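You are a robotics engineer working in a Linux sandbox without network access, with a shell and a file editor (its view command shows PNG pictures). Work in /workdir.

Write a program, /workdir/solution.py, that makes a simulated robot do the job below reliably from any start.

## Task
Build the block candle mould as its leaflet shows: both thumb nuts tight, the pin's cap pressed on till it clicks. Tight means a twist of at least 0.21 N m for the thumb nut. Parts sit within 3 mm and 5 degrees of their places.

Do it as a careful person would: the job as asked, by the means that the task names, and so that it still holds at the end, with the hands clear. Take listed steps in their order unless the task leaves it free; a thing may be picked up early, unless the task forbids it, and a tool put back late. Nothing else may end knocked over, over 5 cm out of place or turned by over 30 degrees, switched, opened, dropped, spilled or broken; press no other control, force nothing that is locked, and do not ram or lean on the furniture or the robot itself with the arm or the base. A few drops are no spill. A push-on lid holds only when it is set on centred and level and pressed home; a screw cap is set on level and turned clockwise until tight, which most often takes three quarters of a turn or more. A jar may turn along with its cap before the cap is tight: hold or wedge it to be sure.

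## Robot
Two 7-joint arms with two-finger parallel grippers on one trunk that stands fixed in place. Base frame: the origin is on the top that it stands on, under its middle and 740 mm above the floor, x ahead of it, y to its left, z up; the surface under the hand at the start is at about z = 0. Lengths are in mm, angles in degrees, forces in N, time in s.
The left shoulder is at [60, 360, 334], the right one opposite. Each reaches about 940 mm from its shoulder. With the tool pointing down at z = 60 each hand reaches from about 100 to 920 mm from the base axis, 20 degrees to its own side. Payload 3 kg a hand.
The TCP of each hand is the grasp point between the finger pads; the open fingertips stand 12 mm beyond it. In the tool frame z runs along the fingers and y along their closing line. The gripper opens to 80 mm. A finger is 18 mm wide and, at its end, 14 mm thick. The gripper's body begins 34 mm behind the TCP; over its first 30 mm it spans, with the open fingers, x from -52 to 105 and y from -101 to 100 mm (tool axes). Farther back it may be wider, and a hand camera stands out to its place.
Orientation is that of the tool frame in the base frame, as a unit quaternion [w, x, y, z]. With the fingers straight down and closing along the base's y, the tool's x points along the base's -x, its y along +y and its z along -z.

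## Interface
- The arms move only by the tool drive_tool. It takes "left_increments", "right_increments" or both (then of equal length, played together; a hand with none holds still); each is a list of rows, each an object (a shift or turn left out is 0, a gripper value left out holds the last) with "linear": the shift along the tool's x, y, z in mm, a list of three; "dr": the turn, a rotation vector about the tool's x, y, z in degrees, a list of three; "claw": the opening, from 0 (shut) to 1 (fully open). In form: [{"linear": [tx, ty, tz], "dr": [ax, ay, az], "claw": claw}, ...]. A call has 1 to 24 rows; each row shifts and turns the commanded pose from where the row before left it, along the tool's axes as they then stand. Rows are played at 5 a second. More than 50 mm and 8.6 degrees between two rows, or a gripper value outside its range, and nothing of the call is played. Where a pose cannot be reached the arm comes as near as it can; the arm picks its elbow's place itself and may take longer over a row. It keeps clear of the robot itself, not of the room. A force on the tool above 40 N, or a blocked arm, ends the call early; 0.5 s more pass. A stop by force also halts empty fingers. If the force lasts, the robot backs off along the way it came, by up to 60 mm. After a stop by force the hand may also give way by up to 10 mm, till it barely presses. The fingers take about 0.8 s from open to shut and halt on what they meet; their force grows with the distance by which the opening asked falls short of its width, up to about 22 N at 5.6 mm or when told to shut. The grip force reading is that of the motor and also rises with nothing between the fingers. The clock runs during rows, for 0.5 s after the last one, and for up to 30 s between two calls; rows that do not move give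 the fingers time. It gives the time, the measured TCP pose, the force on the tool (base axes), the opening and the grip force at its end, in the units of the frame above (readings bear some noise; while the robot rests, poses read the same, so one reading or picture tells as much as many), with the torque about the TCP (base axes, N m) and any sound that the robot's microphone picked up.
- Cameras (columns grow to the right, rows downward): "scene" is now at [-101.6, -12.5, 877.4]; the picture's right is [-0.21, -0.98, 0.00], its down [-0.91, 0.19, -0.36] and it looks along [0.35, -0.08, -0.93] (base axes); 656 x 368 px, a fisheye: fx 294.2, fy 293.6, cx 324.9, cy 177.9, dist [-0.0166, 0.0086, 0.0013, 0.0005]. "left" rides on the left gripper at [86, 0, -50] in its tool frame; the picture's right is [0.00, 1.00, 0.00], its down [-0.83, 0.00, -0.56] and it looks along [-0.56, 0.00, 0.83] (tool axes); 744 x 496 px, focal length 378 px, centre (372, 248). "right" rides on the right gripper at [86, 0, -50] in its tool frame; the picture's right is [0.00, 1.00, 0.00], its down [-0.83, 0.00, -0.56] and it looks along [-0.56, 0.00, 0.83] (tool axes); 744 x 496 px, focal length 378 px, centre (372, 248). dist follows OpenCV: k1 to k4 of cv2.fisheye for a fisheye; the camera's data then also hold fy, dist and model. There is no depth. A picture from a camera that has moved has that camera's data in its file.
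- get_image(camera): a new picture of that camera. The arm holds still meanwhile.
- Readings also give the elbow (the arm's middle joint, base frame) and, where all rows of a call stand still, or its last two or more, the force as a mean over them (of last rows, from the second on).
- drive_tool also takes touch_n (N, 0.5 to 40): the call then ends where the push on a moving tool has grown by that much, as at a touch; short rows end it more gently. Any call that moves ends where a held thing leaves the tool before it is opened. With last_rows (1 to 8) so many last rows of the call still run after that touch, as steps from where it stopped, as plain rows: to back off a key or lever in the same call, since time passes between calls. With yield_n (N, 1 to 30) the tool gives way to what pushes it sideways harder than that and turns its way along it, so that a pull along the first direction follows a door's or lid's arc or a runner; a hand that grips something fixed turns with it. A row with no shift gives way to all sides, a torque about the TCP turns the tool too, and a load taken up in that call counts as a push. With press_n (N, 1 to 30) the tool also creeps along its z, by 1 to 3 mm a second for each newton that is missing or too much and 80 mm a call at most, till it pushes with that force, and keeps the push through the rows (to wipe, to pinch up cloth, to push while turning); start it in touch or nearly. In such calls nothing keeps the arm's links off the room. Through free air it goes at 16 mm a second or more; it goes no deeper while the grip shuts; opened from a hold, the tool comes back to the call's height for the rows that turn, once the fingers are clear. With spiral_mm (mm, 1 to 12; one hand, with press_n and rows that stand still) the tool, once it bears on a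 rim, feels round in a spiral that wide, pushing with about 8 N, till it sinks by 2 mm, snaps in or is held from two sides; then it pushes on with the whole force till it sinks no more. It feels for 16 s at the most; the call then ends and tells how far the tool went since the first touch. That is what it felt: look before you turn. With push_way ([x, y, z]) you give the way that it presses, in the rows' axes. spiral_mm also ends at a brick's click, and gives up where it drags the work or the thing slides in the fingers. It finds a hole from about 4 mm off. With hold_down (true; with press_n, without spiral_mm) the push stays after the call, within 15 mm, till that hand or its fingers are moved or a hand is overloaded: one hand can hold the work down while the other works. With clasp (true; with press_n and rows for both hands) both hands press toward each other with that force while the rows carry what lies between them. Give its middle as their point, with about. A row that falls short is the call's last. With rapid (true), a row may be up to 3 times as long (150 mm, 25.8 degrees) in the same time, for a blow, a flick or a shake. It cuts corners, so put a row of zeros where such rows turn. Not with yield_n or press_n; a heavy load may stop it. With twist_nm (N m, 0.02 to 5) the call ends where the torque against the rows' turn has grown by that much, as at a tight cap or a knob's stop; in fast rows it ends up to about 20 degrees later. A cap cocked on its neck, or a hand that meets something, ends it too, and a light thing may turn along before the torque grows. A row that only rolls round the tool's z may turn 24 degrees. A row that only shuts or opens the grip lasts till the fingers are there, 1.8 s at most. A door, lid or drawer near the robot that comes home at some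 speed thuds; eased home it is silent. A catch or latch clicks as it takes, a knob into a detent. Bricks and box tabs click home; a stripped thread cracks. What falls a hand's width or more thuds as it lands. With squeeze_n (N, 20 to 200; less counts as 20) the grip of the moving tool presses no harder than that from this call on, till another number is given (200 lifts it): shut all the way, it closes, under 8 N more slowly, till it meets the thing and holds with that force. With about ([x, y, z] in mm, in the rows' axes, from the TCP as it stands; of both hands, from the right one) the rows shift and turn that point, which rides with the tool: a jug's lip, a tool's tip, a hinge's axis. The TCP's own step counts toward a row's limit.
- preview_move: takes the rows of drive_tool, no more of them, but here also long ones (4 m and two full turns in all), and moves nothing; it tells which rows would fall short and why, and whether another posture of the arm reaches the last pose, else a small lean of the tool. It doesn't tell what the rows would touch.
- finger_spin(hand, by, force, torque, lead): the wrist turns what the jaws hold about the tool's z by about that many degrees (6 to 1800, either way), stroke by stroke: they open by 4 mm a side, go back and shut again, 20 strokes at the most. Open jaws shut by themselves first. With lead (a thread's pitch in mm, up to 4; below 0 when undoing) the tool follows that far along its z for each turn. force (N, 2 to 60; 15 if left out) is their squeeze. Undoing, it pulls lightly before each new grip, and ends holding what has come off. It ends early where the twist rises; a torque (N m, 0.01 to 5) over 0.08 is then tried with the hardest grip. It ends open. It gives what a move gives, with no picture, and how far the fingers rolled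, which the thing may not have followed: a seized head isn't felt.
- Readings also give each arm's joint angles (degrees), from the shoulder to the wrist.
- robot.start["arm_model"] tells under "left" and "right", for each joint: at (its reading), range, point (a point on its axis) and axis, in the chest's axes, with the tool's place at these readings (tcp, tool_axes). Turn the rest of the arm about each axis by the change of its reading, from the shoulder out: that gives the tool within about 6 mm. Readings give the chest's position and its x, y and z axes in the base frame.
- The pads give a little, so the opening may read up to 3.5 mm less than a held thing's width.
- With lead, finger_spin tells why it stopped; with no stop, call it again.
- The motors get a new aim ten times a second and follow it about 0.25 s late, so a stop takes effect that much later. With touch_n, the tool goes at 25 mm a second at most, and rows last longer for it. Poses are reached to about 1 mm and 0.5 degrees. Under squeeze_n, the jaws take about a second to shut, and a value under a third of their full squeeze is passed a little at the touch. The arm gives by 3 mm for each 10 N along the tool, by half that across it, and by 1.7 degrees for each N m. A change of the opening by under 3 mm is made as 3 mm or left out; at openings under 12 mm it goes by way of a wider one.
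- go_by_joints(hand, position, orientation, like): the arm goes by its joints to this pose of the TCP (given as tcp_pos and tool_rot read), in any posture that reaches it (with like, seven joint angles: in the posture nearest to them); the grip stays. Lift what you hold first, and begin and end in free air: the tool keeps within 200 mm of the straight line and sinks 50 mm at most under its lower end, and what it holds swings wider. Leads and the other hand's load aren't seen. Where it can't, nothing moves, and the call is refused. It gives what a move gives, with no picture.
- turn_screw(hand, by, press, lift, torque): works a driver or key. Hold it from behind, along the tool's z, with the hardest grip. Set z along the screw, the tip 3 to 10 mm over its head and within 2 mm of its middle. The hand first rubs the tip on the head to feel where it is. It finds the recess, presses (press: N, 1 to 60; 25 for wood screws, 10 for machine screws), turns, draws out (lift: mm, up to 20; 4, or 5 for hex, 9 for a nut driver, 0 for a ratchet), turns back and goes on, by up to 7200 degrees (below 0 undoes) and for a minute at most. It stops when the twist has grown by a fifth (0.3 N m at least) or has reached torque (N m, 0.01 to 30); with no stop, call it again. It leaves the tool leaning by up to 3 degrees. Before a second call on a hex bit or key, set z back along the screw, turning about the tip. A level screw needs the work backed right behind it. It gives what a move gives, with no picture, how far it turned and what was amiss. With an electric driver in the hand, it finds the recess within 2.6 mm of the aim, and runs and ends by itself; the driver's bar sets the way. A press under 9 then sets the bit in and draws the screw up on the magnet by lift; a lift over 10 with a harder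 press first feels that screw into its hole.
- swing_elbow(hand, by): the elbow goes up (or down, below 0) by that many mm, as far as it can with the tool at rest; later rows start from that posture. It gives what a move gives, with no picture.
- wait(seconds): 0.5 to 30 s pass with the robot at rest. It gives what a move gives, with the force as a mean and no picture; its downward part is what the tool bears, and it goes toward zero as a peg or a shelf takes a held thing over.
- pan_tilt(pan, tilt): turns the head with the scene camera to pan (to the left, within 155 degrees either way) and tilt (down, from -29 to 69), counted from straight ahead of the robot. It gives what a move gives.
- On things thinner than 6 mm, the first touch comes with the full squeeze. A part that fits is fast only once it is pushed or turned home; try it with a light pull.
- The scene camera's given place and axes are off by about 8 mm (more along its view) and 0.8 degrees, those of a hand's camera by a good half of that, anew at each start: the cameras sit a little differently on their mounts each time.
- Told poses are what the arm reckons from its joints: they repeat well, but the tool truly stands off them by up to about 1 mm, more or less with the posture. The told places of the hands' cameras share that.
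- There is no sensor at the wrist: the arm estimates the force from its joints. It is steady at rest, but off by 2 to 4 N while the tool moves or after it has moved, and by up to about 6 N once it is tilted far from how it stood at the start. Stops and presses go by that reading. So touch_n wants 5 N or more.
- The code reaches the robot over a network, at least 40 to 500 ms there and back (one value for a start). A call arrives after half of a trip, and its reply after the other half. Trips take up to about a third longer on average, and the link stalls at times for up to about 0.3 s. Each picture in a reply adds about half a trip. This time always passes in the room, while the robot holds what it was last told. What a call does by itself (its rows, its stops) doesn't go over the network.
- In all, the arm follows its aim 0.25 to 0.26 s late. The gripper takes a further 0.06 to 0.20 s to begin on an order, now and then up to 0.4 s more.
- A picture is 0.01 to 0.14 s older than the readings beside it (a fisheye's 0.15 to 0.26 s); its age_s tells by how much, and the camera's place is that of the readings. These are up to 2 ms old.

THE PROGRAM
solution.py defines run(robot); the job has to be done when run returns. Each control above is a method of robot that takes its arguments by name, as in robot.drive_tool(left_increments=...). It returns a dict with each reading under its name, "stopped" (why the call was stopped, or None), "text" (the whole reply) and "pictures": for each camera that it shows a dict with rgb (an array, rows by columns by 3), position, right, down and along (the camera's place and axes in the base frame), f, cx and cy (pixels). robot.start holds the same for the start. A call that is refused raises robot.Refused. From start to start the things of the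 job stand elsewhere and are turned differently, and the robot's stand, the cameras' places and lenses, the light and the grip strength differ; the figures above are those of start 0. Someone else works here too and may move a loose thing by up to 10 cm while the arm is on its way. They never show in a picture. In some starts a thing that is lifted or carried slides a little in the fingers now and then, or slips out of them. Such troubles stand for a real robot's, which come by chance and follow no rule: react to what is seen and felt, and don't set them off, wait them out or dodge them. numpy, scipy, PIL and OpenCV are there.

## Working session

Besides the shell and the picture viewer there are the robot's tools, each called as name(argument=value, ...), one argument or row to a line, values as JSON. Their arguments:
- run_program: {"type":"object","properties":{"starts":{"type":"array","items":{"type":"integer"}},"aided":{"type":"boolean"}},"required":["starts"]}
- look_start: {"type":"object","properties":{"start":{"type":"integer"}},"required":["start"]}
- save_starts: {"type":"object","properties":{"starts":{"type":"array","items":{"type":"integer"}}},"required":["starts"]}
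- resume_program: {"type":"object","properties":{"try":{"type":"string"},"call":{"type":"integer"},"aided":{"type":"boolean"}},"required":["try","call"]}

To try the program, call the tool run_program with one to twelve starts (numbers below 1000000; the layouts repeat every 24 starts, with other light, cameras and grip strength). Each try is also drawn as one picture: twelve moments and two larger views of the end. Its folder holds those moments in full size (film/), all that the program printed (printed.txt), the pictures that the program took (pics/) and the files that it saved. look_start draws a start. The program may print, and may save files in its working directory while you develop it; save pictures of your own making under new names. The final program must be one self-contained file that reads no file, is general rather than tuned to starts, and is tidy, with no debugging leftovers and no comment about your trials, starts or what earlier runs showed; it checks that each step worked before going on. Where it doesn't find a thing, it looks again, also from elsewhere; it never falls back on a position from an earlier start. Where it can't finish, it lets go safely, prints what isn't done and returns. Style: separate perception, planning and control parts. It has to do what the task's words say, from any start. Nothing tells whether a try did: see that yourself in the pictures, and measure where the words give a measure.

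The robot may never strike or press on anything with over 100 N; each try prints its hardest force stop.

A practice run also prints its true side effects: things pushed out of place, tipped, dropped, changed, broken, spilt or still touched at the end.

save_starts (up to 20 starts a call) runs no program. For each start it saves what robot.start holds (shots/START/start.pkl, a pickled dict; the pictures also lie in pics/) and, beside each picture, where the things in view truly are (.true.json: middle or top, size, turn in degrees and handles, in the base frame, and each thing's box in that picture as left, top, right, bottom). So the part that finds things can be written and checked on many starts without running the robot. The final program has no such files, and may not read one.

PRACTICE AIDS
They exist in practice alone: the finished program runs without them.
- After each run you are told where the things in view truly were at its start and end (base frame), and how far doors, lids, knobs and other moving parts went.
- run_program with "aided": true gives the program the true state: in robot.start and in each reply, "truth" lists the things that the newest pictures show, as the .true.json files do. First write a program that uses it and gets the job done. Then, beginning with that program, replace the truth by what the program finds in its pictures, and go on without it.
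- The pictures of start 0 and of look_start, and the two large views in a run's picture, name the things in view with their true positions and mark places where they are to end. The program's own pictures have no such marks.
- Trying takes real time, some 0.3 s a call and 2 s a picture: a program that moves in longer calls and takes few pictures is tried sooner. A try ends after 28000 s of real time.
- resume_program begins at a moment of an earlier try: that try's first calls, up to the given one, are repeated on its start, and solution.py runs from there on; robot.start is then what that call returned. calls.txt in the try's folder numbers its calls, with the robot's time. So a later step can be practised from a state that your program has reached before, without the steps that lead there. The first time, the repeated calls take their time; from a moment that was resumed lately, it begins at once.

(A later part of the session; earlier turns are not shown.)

```bash
cd /workdir && export OMP_NUM_THREADS=1 && (timeout 560 python3 -u dev/t_plan.py 4 10 15 20 22 2 > tmp/pl_a.txt 2>&1 &) ; timeout 560 python3 -u dev/t_plan.py 7 19 11 14 16 1 > tmp/pl_b.txt 2>&1; sleep 5; cat tmp/pl_a.txt tmp/pl_b.txt
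```

```text
 4 slide [ 42. -14.   0.] r40(0) early nut:r51(14) pa:r(7)>r30(3) pi:r(2) po:l(4) po:r12(7) po:r(1) po:r(1) fl:r12d17(3) fl:r25d17(4) sm:r25d22(4) sm:r38d17(5) fr:r(1) ba:r(2) nu:r(2)+r12(1) nu:r12(2)+r12(0) ca:r(2)+r0(1) 104
10 pa:r50(8) pi:r(2) po:r(2) po:l(4) po:r(2) po:r(1) fl:r12d17(3) fl:rd17(2) sm:r12d17(3) sm:r-25d17(3) fr:r(1) ba:r(2) nu:r(1)+r0(0) nu:r12(3)+r25(1) ca:r25(3)+r-20(0) 55
15 slide [ 42. -14.   0.] r-28(0) pa:r46(16)>r30(4) pi:r(2) po:r12(2) po:l12(4) po:r(1) po:r(1) fl:r12d17(3) fl:rd17(2) sm:r12d17(3) sm:r12d17(3) fr:r(1) ba:r(1) nu:r(1)+r0(1) nu:r12(2)+r25(0) ca:r(2)+r0(1) 51
20 slide [ 35. -21.   0.] r40(0) pa:r30(4) pi:r12(2) po:r(2) po:l12(4) po:r12(3) po:r(1) fl:r25d22(4) fl:r25d17(3) sm:l-12d17(4) sm:r38d17(5) fr:r(1) ba:r(2) nu:r(1)+r0(0) nu:r25(3)+r38(1) ca:r-12(3)+r20(0) 65
22 pa:r30(3) pi:r(1) po:r(1) po:r(1) po:r12(2) po:l(2) fl:rd17(2) fl:rd17(3) sm:rd17(1) sm:r12d17(3) fr:r(1) ba:r(2) nu:l(2)+l0(0) nu:l-12(4)+r0(0) ca:r(2)+r0(1) 49
 7 pa:r50(7) pi:r(2) po:l(3) po:r(1) po:r(1) po:l(2) fl:rd17(1) fl:r12d17(3) sm:rd17(3) sm:rd17(2) fr:r(1) ba:l(3) nu:l(3)+l0(0) nu:r38(5)+r0(0) ca:r(2)+r0(2) 80
19 pa:r30(5) pi:r(0) po:r(1) po:r(1) po:r(1) po:r(1) fl:rd17(1) fl:rd17(1) sm:rd17(1) sm:rd17(1) fr:r(1) ba:r(3) nu:r25(3)+r0(1) nu:l(3)+r0(0) ca:l(2)+r0(0) 69
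11 pa:r30(4) pi:r(1) po:r(1) po:l(2) po:r(1) po:r(1) fl:rd17(2) fl:rd17(1) sm:r12d17(2) sm:rd17(1) fr:r(1) ba:r(2) nu:l(3)+r0(0) nu:l-12(4)+l0(0) ca:r(1)+r0(1) 50
14 pa:r30(4) pi:r(0) po:r(1) po:r(1) po:r(1) po:r(0) fl:rd17(1) fl:rd17(1) sm:rd17(1) sm:rd17(1) fr:r(1) ba:r(1) nu:l(3)+r0(0) nu:l-25(6)+r12(1) ca:l(2)+r0(0) 51
16 pa:r30(4) pi:r(2) po:r(2) po:l(2) po:r(1) po:r(1) fl:ld17(3) fl:rd17(1) sm:r12d17(3) sm:rd17(1) fr:r(1) ba:r(2) nu:r(0)+r0(1) nu:l(4)+l0(0) ca:r(2)+r0(1) 34
 1 pa:r30(4) pi:r(1) po:l12(4) po:r(1) po:r(1) po:r(2) fl:r-12d17(2) fl:r25d22(3) sm:r25d22(4) sm:r38d17(5) fr:r(1) ba:r(1) nu:r25(2)+l0(1) nu:r(1)+r0(0) ca:r12(2)+r0(1) 57
```

```bash
cd /workdir && ls && wc -l src/* && cat dev/final.py && cat dev/m_rake2.py && cat dev/sum.sh
```

```text
__pycache__
dev
log.txt
pics
runs
shots
solution.py
src
start0
tmp
   176 src/10_geometry.py
   377 src/20_kit.py
   485 src/30_perception.py
   151 src/40_arm_model.py
   514 src/50_planner.py
   308 src/60_control.py
   270 src/70_lookout.py
   430 src/80_job.py
  2711 total
"""final.py : builds the tidy solution.py from src (drops the dev hooks)."""
import glob,re,ast
src=''.join(open(f).read() for f in sorted(glob.glob('/workdir/src/*.py')))
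lines=src.split('\n'); drop=set()
for node in ast.walk(ast.parse(src)):
    if isinstance(node,ast.Expr) and isinstance(node.value,ast.Call) and getattr(node.value.func,'id','') in ('log','checkpoint'):
        drop|=set(range(node.lineno-1,node.end_lineno))
src='\n'.join(l for k,l in enumerate(lines) if k not in drop and not l.endswith('# dev'))
def sub(a,b):
    global src
    assert src.count(a)==1,(a,src.count(a)); src=src.replace(a,b)
sub('''        if not self.seats:
            self.pilot.begin()
            self.lookout.survey()
            self.seats = leaflet_steps(*self.scene.all_of(BASE))
''','''        self.pilot.begin()
        self.lookout.survey()
        self.seats = leaflet_steps(*self.scene.all_of(BASE))
''')
sub(' * (not self.seats[0].part)','')
sub('def __init__(self, robot, start):\n        self.link, self.scene, self.arms = Link(robot), Scene(), {}','def __init__(self, robot):\n        self.link, self.scene, self.arms, start = Link(robot), Scene(), {}, robot.start')
sub('Builder(robot, robot.start)','Builder(robot)')
ast.parse(src); open('/workdir/solution.py','w').write(src)
for k,l in enumerate(src.split('\n')):
    if len(l)>120: print('long',k+1,len(l),l.strip()[:60])
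print(len(src.split('\n')),'lines')
def _short(self, gap, twist):
    self.stroke(); return True
Wrench.tighten = _short
_gauge = Lookout.gauge
def _g(self, *a):
    _gauge(self, *a); return 0
Lookout.gauge = _g
_MARK = []
_can = Planner.can_take
def _c(self, thing, clutter):
    if _MARK and thing.kind is NUT and np.linalg.norm((thing.middle - _MARK[0])[:2]) < 22: return False
    return _can(self, thing, clutter)
Planner.can_take = _c
Planner.drag = lambda self, thing: None
_near = Builder.bring_nearer
def _b(self, seat):
    if seat.kind is NUT and not _MARK and any(s.part for s in self.seats if s.kind is NUT) and not self.grip:
        _MARK.append(self.spare(NUT)[0].middle.copy()); log('INJECT mark', _MARK[0].round())
    return _near(self, seat)
Builder.bring_nearer = _b
def dev_main(b, st):
    b.build()
#!/bin/bash
# sum.sh run_prefix : one line per move, only with anything unusual
for d in /workdir/runs/$1*; do echo "== $(basename $d)"; python3 - $d/log.txt <<'P'
import sys,re
out=[];cur=None
for l in open(sys.argv[1]):
    l=re.sub(r' +',' ',l.rstrip()).replace('[ ','[').replace(' ]',']')
    if l.startswith('MOVE '):
        m=re.match(r'MOVE (.*) (left|right) at .* lean (\d+) drop (\d+) cost ([\d.]+) to .* (\w+)$',l)
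        out.append(f"{m[1][:4]}:{m[2][0]}{m[3] if m[3]!='0' else ''}{'d'+m[4] if m[4]!='0' else ''}({float(m[5]):.0f}){'' if m[6]=='base' else '>'+m[6]}")
    elif l.startswith(' probe'):
        if float(l.split()[-1])>1.3: out.append('p'+l.split()[-1])
    elif l.startswith(' down'):
        if abs(float(l.split()[-1]))>1.5: out.append('dn'+l.split()[-1])
    elif l.startswith((' sits',' SLID',' SPIRAL',' MOVED')):
        v=[float(x) for x in re.search(r'\[(.*)\]',l)[1].split()]
        if max(map(abs,v))>1.5 or 'SPIRAL' in l: out.append(l.split('[')[0].strip()+str([round(x,1) for x in v]).replace(',',''))
    elif l.startswith('## Trouble') and 'fall short' in l: out.append('REF')
    elif l.startswith(('##','cpu')): out.append('{'+l[:110].replace('## ','')+'}')
    elif l.startswith((' SEEK','calibrated','INJECT')): out.append('<'+l.strip()[:120].replace('calibrated ','')+'>') if not l.startswith('cal') or float(l.split()[3])>0.4 else 0
    elif l.startswith('ACCESS'): out.append('A:'+l[7]+''.join(l.split()[2:3]))
print(' '.join(out))
P
done
```

```bash
cd /workdir; ls runs | tail -30
```

```text
044_start86
045_start88
046_start88
047_start73
048_start217
048_start218
048_start220
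048_start223
048_start226
048_start227
048_start230
048_start231
048_start232
048_start235
048_start236
048_start238
049_start0
050_start0
050_start2
051_start223
052_start217
052_start220
052_start223
052_start231
052_start235
052_start236
053_start217
053_start223
053_start231
053_start235
```

```bash
cd /workdir && python3 dev/mk.py dev/m_rake2.py && cat src/10_geometry.py src/20_kit.py
```

```text
"""Builds the block candle mould as its leaflet shows.

The file has five parts: geometry, the kit, perception, planning and control, and then the job.
Lengths are in mm and angles in degrees; poses are 4 x 4 matrices in the robot's base frame.
"""
import contextlib
import copy
import functools
import itertools
from collections import Counter
from dataclasses import dataclass, field

import cv2
import numpy as np
from scipy.optimize import least_squares
from scipy.spatial import cKDTree
from scipy.spatial.transform import Rotation


class Trouble(Exception):
    """A step did not work; the text says what was seen or felt."""
    weight = 1.0  # how much it counts toward giving the step up
    blame = 0  # how much it counts against the route that the hand was on


class Refusal(Trouble):
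    """The robot would not carry out a motion; nothing has moved."""
    weight = 0.0


class Shortfall(Trouble):
    """A hand did not get to its aim, though nothing stopped it."""
    blame = 1


class Bump(Trouble):
    """A hand met something on its way."""
    blame = 3


class NoWay(Trouble):
    """The planner finds no way to do a step."""
    weight = 3.0


class Impasse(Exception):
    """The job can't be finished; the text says why."""


class GivenUp(Impasse):
    """A step has been tried too often."""


# ================================================================================================
# Geometry
# ================================================================================================

def shift(x=0.0, y=0.0, z=0.0):
    pose = np.eye(4)
    pose[:3, 3] = x, y, z
    return pose


def turn(x=0.0, y=0.0, z=0.0):
    """The turn about the rotation vector (x, y, z)."""
    pose = np.eye(4)
    pose[:3, :3] = cv2.Rodrigues(np.radians([float(x), float(y), float(z)]))[0]
    return pose


def upright(x, y, z=0.0, yaw=0.0):
    return shift(x, y, z) @ turn(z=yaw)


def nudge(step):
    """The pose of six numbers: a shift, then a rotation vector."""
    return shift(*step[:3]) @ turn(*step[3:6])


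def as_step(pose):
    return np.r_[pose[:3, 3], Rotation.from_matrix(pose[:3, :3]).as_rotvec(degrees=True)]


def inverse(pose):
    return np.linalg.inv(pose)


def between(start, end, length, angle=8.0):
    """Poses in equal steps on the straight way from one pose to another, without the first."""
    step = as_step(inverse(start) @ end)
    count = int(np.ceil(max(np.linalg.norm(step[:3]) / length, np.linalg.norm(step[3:]) / angle, 1e-6)))
    return [start @ nudge(step * (k + 1) / count) for k in range(count)]


def carry(pose, points):
    return np.asarray(points, float) @ pose[:3, :3].T + pose[:3, 3]


def yaw_of(pose):
    return float(np.degrees(np.arctan2(pose[1, 0], pose[0, 0])))


def tilt_of(pose):
    return float(np.degrees(np.arccos(np.clip(pose[2, 2], -1, 1))))


def turned_like(pose, yaw):
    """A pose turned on the spot about the upright."""
    return upright(*pose[:3, 3], yaw) @ shift(*-pose[:3, 3]) @ pose


def levelled(pose, z):
    return upright(*pose[:2, 3], z, yaw_of(pose))


def flattened(pose, pivot):
    """A pose turned about a point till the steepest of its axes is upright."""
    axis = pose[:3, np.abs(pose[2, :3]).argmax()]
    return shift(*pivot) @ turn(*np.degrees(np.cross(axis * np.sign(axis[2]), UP))) @ shift(*-pivot) @ pose


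def apart(first, second):
    """The level distance between two poses."""
    return float(np.linalg.norm(first[:2, 3] - second[:2, 3]))


def bearing(start, end):
    return float(np.degrees(np.arctan2(end[1] - start[1], end[0] - start[0])))


def is_near(first, second, length, angle):
    step = as_step(inverse(first) @ second)
    return np.linalg.norm(step[:3]) <= length and np.linalg.norm(step[3:]) <= angle


def unit(vectors):
    return vectors / np.maximum(np.linalg.norm(vectors, axis=-1, keepdims=True), 1e-9)


def box(x, y, z):
    """A box from its three (low, high) spans; a single number is a half width."""
    return np.array([(-span, span) if np.isscalar(span) else span for span in (x, y, z)], float).T


def drum(radius, span, x=0.0):
    """Boxes that about fill an upright cylinder from within."""
    halves = [radius * np.array([np.cos(angle), np.sin(angle)])
              for angle in np.radians([45] if radius < 4 else [17, 45, 73])]
    return [box((x - along, x + along), across, span) for along, across in halves]


def box_distance(points, boxes):
    """Signed distances of points (..., 3) from each of the boxes: (..., number of boxes)."""
    boxes = np.asarray(boxes)
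    out = np.maximum(boxes[:, 0] - points[..., None, :], points[..., None, :] - boxes[:, 1])
    return np.linalg.norm(np.maximum(out, 0), axis=-1) + np.minimum(out.max(axis=-1), 0)


def box_skin(solid, spacing):
    """Points on the faces of a box."""
    axes = [np.linspace(low, high, int(np.ceil((high - low) / spacing)) + 1) for low, high in solid.T]
    grid = np.stack(np.meshgrid(*axes), -1).reshape(-1, 3)
    return grid[((grid == solid[0]) | (grid == solid[1])).any(axis=1)]


def rectangle(half_x, half_y, x=0.0, y=0.0):
    return np.array([[-1, -1], [1, -1], [1, 1], [-1, 1]]) * [half_x, half_y] + [x, y]


def ring(radius, sides, x=0.0, y=0.0):
    angles = np.arange(sides) * 2 * np.pi / sides
    return np.c_[x + radius * np.cos(angles), y + radius * np.sin(angles)]


UP = np.array([0.0, 0.0, 1.0])
FINGERS_DOWN = np.diag([-1.0, 1.0, -1.0, 1.0])


# ================================================================================================
# The kit
# ================================================================================================

class Shape:
    """The edges that a camera can see of a thing, and boxes that fill it."""

    def __init__(self, spacing, *solids):
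        self.spacing = spacing
        self.solids = np.array(solids)
        self.skin = np.concatenate([box_skin(solid, max(5.0, spacing)) for solid in solids])
        self.corners = np.concatenate([box_skin(solid, 999) for solid in solids])
        self.sketch = np.r_[self.corners, self.skin[::len(self.skin) // 20]]  # a few points that show its bulk
        self.edges = np.zeros((0, 4, 3))  # a point, the edge's way, and the normals of its two faces
        self.rods, self.domes = [], []

    def line(self, start, end, face, other_face):
        start, way = np.array(start, float), np.subtract(end, start)
        count = max(1, round(np.linalg.norm(way) / self.spacing) - 1)
        samples = [[start + way * (k + 1) / (count + 1), unit(way), face, other_face]
                   for k in range(count)]
        self.edges = np.concatenate([self.edges, samples])
        return self

    def rim(self, outline, z, up=1, hole=False):
        """The border of a face that looks up or down; outlines run anticlockwise."""
        for start, end in zip(outline, np.roll(outline, -1, axis=0)):
            side = [0, 0, up] if hole else np.cross([*unit(end - start), 0], [0, 0, 1])
            self.line([*start, z], [*end, z], [0, 0, up], side)
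        return self

    def prism(self, outline, low, high):
        ways = np.c_[unit(np.roll(outline, -1, axis=0) - outline), np.zeros(len(outline))]
        for corner, before, after in zip(outline, np.roll(ways, 1, axis=0), ways):
            if np.cross(before, after)[2] > 0:
                self.line([*corner, low], [*corner, high], *np.cross([before, after], [0, 0, 1]))
        return self.rim(outline, high).rim(outline, low, up=-1)

    def bore(self, outline, low, high):
        return self.rim(outline, high, hole=True).rim(outline, low, up=-1, hole=True)

    def dome(self, radius, top, fillet):
        """The rounded upper border of a round thing, which shows only as its outline."""
        self.domes.append((radius - fillet, top - fillet, fillet))
        return self

    def rod(self, radius, low, high, x=0.0):
        self.rods.append((radius, low, high, x))
        return self

    def joined(self, parts):
        """This shape with others on it, which are given with their places, turned by quarter turns."""
        whole = copy.copy(self)
        for shape, place in parts:
            edges = shape.edges @ place[:3, :3].T
            edges[:, 0] += place[:3, 3]
            whole.edges = np.concatenate([whole.edges, edges[::3]])
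            whole.solids = np.concatenate([whole.solids, np.sort(carry(place, shape.solids), axis=1)])
        return whole

    def seen_from(self, eye):
        """Points on the edges that face an eye, and the edges' ways there."""
        facing = np.einsum('nk,nfk->nf', unit(eye - self.edges[:, 0]), self.edges[:, 2:]).max(axis=1)
        seen = [self.edges[facing > 0.12, :2]]
        for radius, low, high, x in self.rods:
            off = eye[:2] - [x, 0]
            if np.linalg.norm(off) > 2 * radius:
                heights = np.linspace(low, high, round((high - low) / self.spacing) + 2)[1:-1]
                for side in (1, -1):
                    angle = np.arctan2(off[1], off[0]) + side * np.arccos(radius / np.linalg.norm(off))
                    seen.append([[[x + radius * np.cos(angle), radius * np.sin(angle), z], [0, 0, 1]]
                                 for z in heights])
        for radius, z, fillet in self.domes:
            sight = eye - z * UP
            axes = np.linalg.svd(sight[None])[2][1:]
            normals = ring(1, 180) @ axes
            normals += np.outer(radius * np.linalg.norm(normals[:, :2], axis=1) + fillet, sight) / (sight @ sight)
            loop = (radius * unit(normals * [1, 1, 0]) + fillet * unit(normals) + z * UP)[np.r_[:180, 0]]
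            run = np.r_[0, np.linalg.norm(np.diff(loop @ axes.T, axis=0), axis=1).cumsum()]
            count = 40 if radius > 3 else int(np.clip(7000 / np.linalg.norm(sight), 16, 80))  # more on a tip near by
            marks = np.linspace(0, run[-1], count, endpoint=False)
            points = np.transpose([np.interp(marks, run, values) for values in loop.T])
            ways = unit(np.roll(points, -1, axis=0) - np.roll(points, 1, axis=0))
            seen.append(np.stack([points, ways], axis=1)[points[:, 2] > z + 0.05 * fillet])
        return np.concatenate(seen).transpose(1, 0, 2)


def level_spots(outline, z):
    return np.c_[outline, np.full(len(outline), z)]


def axis_spots(low, high):
    return np.outer(np.linspace(low, high, 6), [0, 0, 1])


BASE_TOP, POST_TOP, BAR_TOP, STUD_TIP, STUD_X, SOCKET_AT = 21.0, 107.0, 125.0, 138.0, 78.0, 36.0
THREAD, LEAD = 6.5, 1.0  # how far a nut is screwed down from where it drops to, and how far with each turn
SOCKETS = rectangle(SOCKET_AT, SOCKET_AT)


def base_shape():
    studs = [solid for x in (-STUD_X, STUD_X)
             for solid in drum(6, (BASE_TOP, POST_TOP), x) + drum(3, (POST_TOP, STUD_TIP), x)]
    shape = Shape(3.0, box(95, 56, (0, BASE_TOP)), *studs).prism(rectangle(95, 56), 0, BASE_TOP)
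    shape.rim(rectangle(24, 24), BASE_TOP, hole=True)
    for x, y in SOCKETS:
        shape.rim(rectangle(9.5, 9.5, x, y), BASE_TOP, hole=True)
    for x in (-STUD_X, STUD_X):
        shape.rod(6, BASE_TOP, POST_TOP, x).rod(3, POST_TOP + 2, STUD_TIP - 2, x)
    return shape


def post_shape():
    side = np.array([(-9, -9), (-2.5, -9), (-2.5, -5), (2.5, -5), (2.5, -9)])
    outline = np.concatenate([side @ turn(z=90 * k)[:2, :2].T for k in range(4)])
    ribs = [box(x, y, (0, 100)) for x in ((-9, -2.5), (2.5, 9)) for y in ((-9, -2.5), (2.5, 9))]
    shape = Shape(5.0, box(5, 5, (0, 100)), *ribs).prism(outline, 0, 100)
    shape.spacing = 1.3
    return shape.rim(outline, 100).rim(outline, 0, up=-1)


def wall_shape():
    shape = Shape(4.0, box(30.5, 2, (0, 86))).prism(rectangle(30.5, 2), 0, 86)
    shape.spacing = 1.0
    for x in (-30.5, 30.5):
        for z, up in ((0, -1), (86, 1)):
            shape.line([x, -2, z], [x, 2, z], [0, 0, up], [np.sign(x), 0, 0])
    return shape


def frame_shape():
    half = np.array([(-47, -47), (47, -47), (47, -13), (90, -13), (90, 13), (47, 13)])
    rails = [box(*spans, (0, 10)) for rail in ((-47, -29), (29, 47))
             for spans in ((47, rail), (rail, 47))]
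    shape = Shape(3.0, *rails, box((47, 90), 13, (0, 10)), box((-90, -47), 13, (0, 10)))
    shape.prism(np.r_[half, -half], 0, 10).prism(rectangle(29, 29)[::-1], 0, 10)
    return shape.bore(ring(3.75, 12, STUD_X), 0, 10).bore(ring(3.75, 12, -STUD_X), 0, 10)


def bar_shape():
    shape = Shape(3.0, box(90, 9, (0, 8))).prism(rectangle(90, 9), 0, 8).bore(ring(3.3, 12), 0, 8)
    return shape.bore(ring(3.75, 12, STUD_X), 0, 8).bore(ring(3.75, 12, -STUD_X), 0, 8)


def nut_shape():
    shape = Shape(2.0, *drum(13.8, (4, 14)), box(4.8, 4.8, (0, 4))).bore(ring(3.1, 12), 0, 14).rim(ring(13.8, 36), 14)
    return shape.rod(13.8, 4, 14).rim(ring(13.8, 36), 4, up=-1).rod(6.8, 0, 4).rim(ring(6.8, 18), 0, up=-1)


def rack_shape():
    shape = Shape(5.0, box(73.3, 126.2, (0, 18))).prism(rectangle(73.3, 126.2), 0, 18)
    for x, y in rectangle(25, 25, -26.5, 78.5):
        shape.rim(rectangle(10, 10, x, y), 18, hole=True)
    return shape.rim(ring(11.4, 24, 50.4, 78.5), 18, hole=True)


@dataclass(eq=False)
class Hold:
    """A way to hold a part: the tool's pose in the part's frame, and the width between the fingers."""
    pose: np.ndarray
    width: float
    cost: float = 0.0
    rough: bool = False  # good only for moving the part to a better spot


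def tip_depth(pitch):
    """How far the fingertips of a leaning hand reach below its grasp point."""
    return 12 * np.cos(np.radians(pitch)) + 9 * np.sin(np.radians(abs(pitch)))


def holds(width, floor, places, yaws, pitches=(0, 12, -12, 25, -25, 38, -38, 50), cost=0.0):
    """Holds whose fingertips reach down to a floor, at places (x, y) of the part turned by yaws."""
    return [Hold(turn(z=yaw) @ shift(x, y, floor + tip_depth(pitch)) @ FINGERS_DOWN @ turn(y=pitch),
                 width, cost + abs(pitch) / 12 + 0.3 * rank)
            for (rank, (x, y)), yaw, pitch in itertools.product(enumerate(places), yaws, pitches)]


def presses(floor, pitches):
    """Poses of the shut fingers with their tips, or the lower edge of these, at a height over the origin."""
    edges = np.sign(pitches) * (12 * np.sin(np.radians(np.abs(pitches))) - 9 * np.cos(np.radians(pitches)))
    return [hold for pitch, x in zip(pitches, edges) for hold in holds(0, floor, [(x, 0)], ALL_ROUND, [pitch])]


def rough_holds(width, rim, yaws, cost=4.0):
    """Holds on the near side of a low part by a leaning hand, whose fingertips reach just past a rim."""
    leans = ((-12, 2, 11.3), (-18, 2, 12.3), (-24, 2, 13.1), (46, 2, 11.1), (51, 6, 9))  # pitch, floor, reach
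    return [Hold(hold.pose, width, cost + floor / 4 + 4 / bite, True)
            for (pitch, floor, reach), bite in itertools.product(leans, (6, 2))
            for hold in holds(width, floor, [(np.sign(pitch) * (rim + reach - bite), 0)], yaws, [pitch])]


@dataclass(eq=False)
class Kind:
    """One sort of thing. Its frame has the origin under its middle and z up, as it is built in."""
    name: str
    shape: Shape
    paint: str
    spots: np.ndarray  # points inside it, where a camera sees its paint
    period: float = 180.0  # the turn about z after which it looks the same
    rest: np.ndarray = field(default_factory=shift)  # how it is laid out on the table
    steepest: float = 0.0  # how far from upright it can be once it has fallen
    reversible: bool = False  # whether it is the same upside down
    holds: list = field(default_factory=list)

    @property
    def height(self):
        return self.shape.corners[:, 2].max()

    @property
    def girth(self):
        """How far it reaches out from its axis."""
        return np.linalg.norm(self.shape.corners[:, :2], axis=1).max()

    @property
    def flips(self):
        return [shift(), shift(z=self.height) @ turn(x=180)][:1 + self.reversible]

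    @property
    def twins(self):
        """The turns that leave it looking the same."""
        return [flip @ turn(z=yaw) for flip in self.flips for yaw in np.arange(0, 360, self.period or 22.5)]


BASE = Kind('base', base_shape(), 'metal', level_spots(np.r_[[(0, 0)], rectangle(88, 49)], 18))
RACK = Kind('rack', rack_shape(), 'wood', period=360.0,
            spots=level_spots(np.r_[[(30, 0)], rectangle(45, 118, 20), rectangle(18, 40, 45)], 16))
LEAFLET = Kind('leaflet', Shape(12.0, box(210, (0, 4), (0, 297))).prism(rectangle(210, 2, 0, 2), 0, 297),
               'paper', np.array([(x, 2, 6) for x in (0, -200, -100, 100, 200)]), 360.0, turn(x=-27))
REST = Kind('rest', Shape(5.0, box(42, 75, (0, 12))), 'wood', np.zeros((0, 3)))
PAD = Kind('pad', Shape(2.0, box(23, 23, (0, 14))).prism(rectangle(23, 23), 0, 14)
           .rim(ring(11, 24), 14, hole=True), 'pink', level_spots(ring(17, 8), 12), 90.0, steepest=180)
PIN = Kind('pin', Shape(3.0, *drum(2, (0, 118)), *drum(10, (0, 5))).rod(2, 6, 117)
           .rim(ring(9.85, 24), 4.8).rim(ring(9.85, 24), 0.2, up=-1).dome(2, 118, 0.5),
           'metal', axis_spots(5, 110), 0.0, steepest=120)
POST = Kind('post', post_shape(), 'metal', axis_spots(25, 95), 90.0, steepest=90, reversible=True)
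WALL, WALL_SPOTS = wall_shape(), np.array([(x, 0, z) for z in (50, 80) for x in (0, -20, 20)])
FLUTED_WALL = Kind('fluted wall', WALL, 'teal', WALL_SPOTS, steepest=90, reversible=True)
SMOOTH_WALL = Kind('smooth wall', WALL, 'amber', WALL_SPOTS, steepest=90, reversible=True)
FRAME = Kind('frame', frame_shape(), 'black',
             level_spots(np.r_[ring(38, 4), rectangle(38, 38), [(62, 0), (-62, 0)]], 8),
             rest=shift(z=12), steepest=25)
BAR = Kind('bar', bar_shape(), 'red', level_spots([(x, 0) for x in (12, -12, 45, -45, 66, -66)], 6),
           rest=shift(z=12), steepest=25)
NUT = Kind('nut', nut_shape(), 'brass', level_spots(ring(8.5, 6), 12), 0.0, steepest=180)
CAP = Kind('cap', Shape(1.5, *drum(9, (0, 14))).rim(ring(9, 36), 0, up=-1).rod(9, 0, 12)
           .dome(9, 15, 3), 'black', level_spots(np.r_[[(0, 0)], ring(4, 5)], 8), 0.0, steepest=180)
RACKED = (PIN, POST, FLUTED_WALL, SMOOTH_WALL)

HALVES, QUARTERS, ALL_ROUND = (0, 180), (0, 90, 180, 270), np.arange(0, 360, 22.5)
PAD.holds = holds(46, 5.5, [(0, 0), (-15, 0), (15, 0)], QUARTERS, (0, 15, -15, 30, -30, -38, 50))
PAD.holds += [hold for skew in (0, 10, -10, 20, -20) for hold in
              rough_holds(46 + abs(skew) / 2, 19 - abs(skew) / 3, np.add(QUARTERS, skew), 4 + abs(skew) / 8)]
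PIN.holds = holds(4, 98, [(0, 0)], ALL_ROUND)
POST.holds = holds(18, 77, [(0, 0)], QUARTERS)
FLUTED_WALL.holds = SMOOTH_WALL.holds = holds(61, 71, [(0, 0)], (90, 270)) + holds(4, 71, [(0, 0)], HALVES, cost=8)
FRAME.holds = holds(18, 1, [(17, 38), (17, -38), (-17, 38), (-17, -38)], HALVES) + holds(
    26, 1, [(60, 0), (-60, 0)], HALVES)
BAR.holds = holds(18, 1, [(-14, 0), (14, 0), (-45, 0), (45, 0)], HALVES)
NUT.holds = holds(27.5, 3, [(0, 0)], ALL_ROUND) + rough_holds(27.5, 0, np.arange(0, 360, 11.25))
CAP.holds = holds(18, 2, [(0, 0)], ALL_ROUND) + rough_holds(18, 0, np.arange(0, 360, 11.25))
# The base is taken by the web between two sockets, with a corner of each fingertip in one of them.
BASE.holds = [hold for pitch in (40, -28) for hold in holds(50, 14.5, [(np.sign(pitch) * 38, 0)], (90, 270), [pitch])]
CAP_PUSHES, DRAGS = presses(19, (0, 20, -20, 35, -35)), presses(4, (0, 18, -18, 35, 47, 56))


@dataclass(eq=False)
class Seat:
    """Where a part belongs on another, and through what depth it is guided on its way down."""
    kind: Kind
    place: np.ndarray
    depth: float
    on: object = None
    drops: tuple = (0,)  # the heights above its place at which it may be let go
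    guides: list = field(default_factory=list)  # the seats of the parts whose tops lead it in
    tilt: float = None  # for a spot on the table where a fallen part is tipped over: the tilt that it is to end at
    sweep: np.ndarray = None  # for a spot where a part serves as a rake: the level step that it then goes through
    part: object = None  # what sits in it
    fast: bool = False  # whether that is screwed tight or has clicked home

    @property
    def pose(self):
        return self.place if self.on is None else self.on.pose @ self.place

    @property
    def mouth(self):
        """Its pose, moved as far as the tops of its guides stand off their own places."""
        if not self.guides:
            return self.pose
        tops = [[0, 0, guide.kind.height] for guide in self.guides]
        due = np.array([carry(guide.pose, top) for guide, top in zip(self.guides, tops)])[:, :2] @ [1, 1j]
        seen = np.array([carry(guide.part.pose, top) for guide, top in zip(self.guides, tops)])[:, :2] @ [1, 1j]
        off = (seen - due).mean()
        yaw = np.angle((seen[-1] - seen[0]) * np.conj(due[-1] - due[0]), deg=True) if len(due) > 1 else 0
        return shift(off.real, off.imag) @ self.pose @ turn(z=yaw)

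    @property
    def done(self):
        return self.part is not None and (self.fast or self.kind not in (NUT, CAP))

    def misfit(self, thing):
        """How far off this seat a thing is, as a share of what is allowed."""
        off = inverse(self.pose) @ thing.pose
        if self.kind is NUT:
            off[2, 3] = max(off[2, 3], 0)
        return max(np.linalg.norm(off[:3, 3]) / (3.8 if self.kind is CAP else 2.8), tilt_of(off) / 4)


def leaflet_steps(base):
    """The seats of the leaflet's steps 2 to 9, in their order."""
    pad = Seat(PAD, shift(z=17), 4, base, drops=(0, 1))
    pin = Seat(PIN, shift(z=26), 5, base, guides=[pad])
    posts = [Seat(POST, shift(x, y, 7), 14, base) for x, y in SOCKETS]
    walls = [Seat(kind, turn(z=90 * k) @ shift(0, -SOCKET_AT, BASE_TOP), POST_TOP - BASE_TOP, base,
                  drops=(17, 22, 28), guides=[posts[k], posts[(k + 1) % 4]])
             for kind, k in ((FLUTED_WALL, 1), (FLUTED_WALL, 3), (SMOOTH_WALL, 0), (SMOOTH_WALL, 2))]
    return [pad, pin, *posts, *walls, Seat(FRAME, shift(z=POST_TOP), 31, base),
            Seat(BAR, shift(z=117), 27, base, guides=[pin]),
            *(Seat(NUT, shift(x, 0, BAR_TOP + THREAD), 6.5, base) for x in (-STUD_X, STUD_X)),
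            Seat(CAP, shift(z=136), 8, base, guides=[pin])]


def rack_slots(rack):
    """The rack's slots; either kind of wall may stand in those of the walls."""
    return [Seat(PIN, shift(50.4, 78.5, 5), 13, rack),
            *(Seat(POST, shift(x, y, 5), 13, rack) for x, y in rectangle(25, 25, -26.5, 78.5)),
            *(Seat(kind, shift(-26.5, 3.5 - 38 * k, 5), 13, rack)
              for k in range(4) for kind in (FLUTED_WALL, SMOOTH_WALL))]


@dataclass(eq=False)
class Thing:
    """A thing in the room. Its place is counted from what it stands on, and moves with that."""
    kind: Kind
    place: np.ndarray
    on: object = None
    drift: np.ndarray = field(default_factory=shift)  # how far off its place the latest pictures show it
    astray: bool = False  # whether it has to be looked for

    @property
    def anchor(self):
        return self.place if self.on is None else self.on.pose @ self.place

    @property
    def pose(self):
        return self.anchor @ self.drift

    @property
    def middle(self):
        return carry(self.pose, [0, 0, self.kind.height / 2])

    @property
    def fallen(self):
        return self.on is None and tilt_of(self.place) > 1

    @property
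    def overturned(self):
        """Whether it is a low part that lies on its side or on its head."""
        return self.kind.steepest == 180 and tilt_of(self.pose) > 45

    def moved(self, step):
        """Its like, a step away."""
        return Thing(self.kind, shift(*step) @ self.pose)

    def put(self, pose, on=None):
        self.place, self.on, self.drift = pose if on is None else inverse(on.pose) @ pose, on, shift()


def hand_solids(opening):
    """Boxes that fill the gripper and its camera, in the tool frame; the first six are the fingers."""
    fingers = [box(half, np.sort(side * (opening / 2 + np.array(out))), span) for side in (1, -1)
               for half, out, span in ((9, (0, 14), (-10, 12)), (10.5, (0, 21), (-22, -10)),
                                       (10.5, (0, 27), (-35, -22)))]
    return np.array([*fingers, box(22, 101, (-103, -34)), box((-52, -22), 16, (-76, -38)),
                     box((76, 117), 14, (-80, -41)), box((22, 100), 14, (-103, -66)),
                     box(30, 98, (-150, -103)), box(45, 45, (-170, -100))])
```

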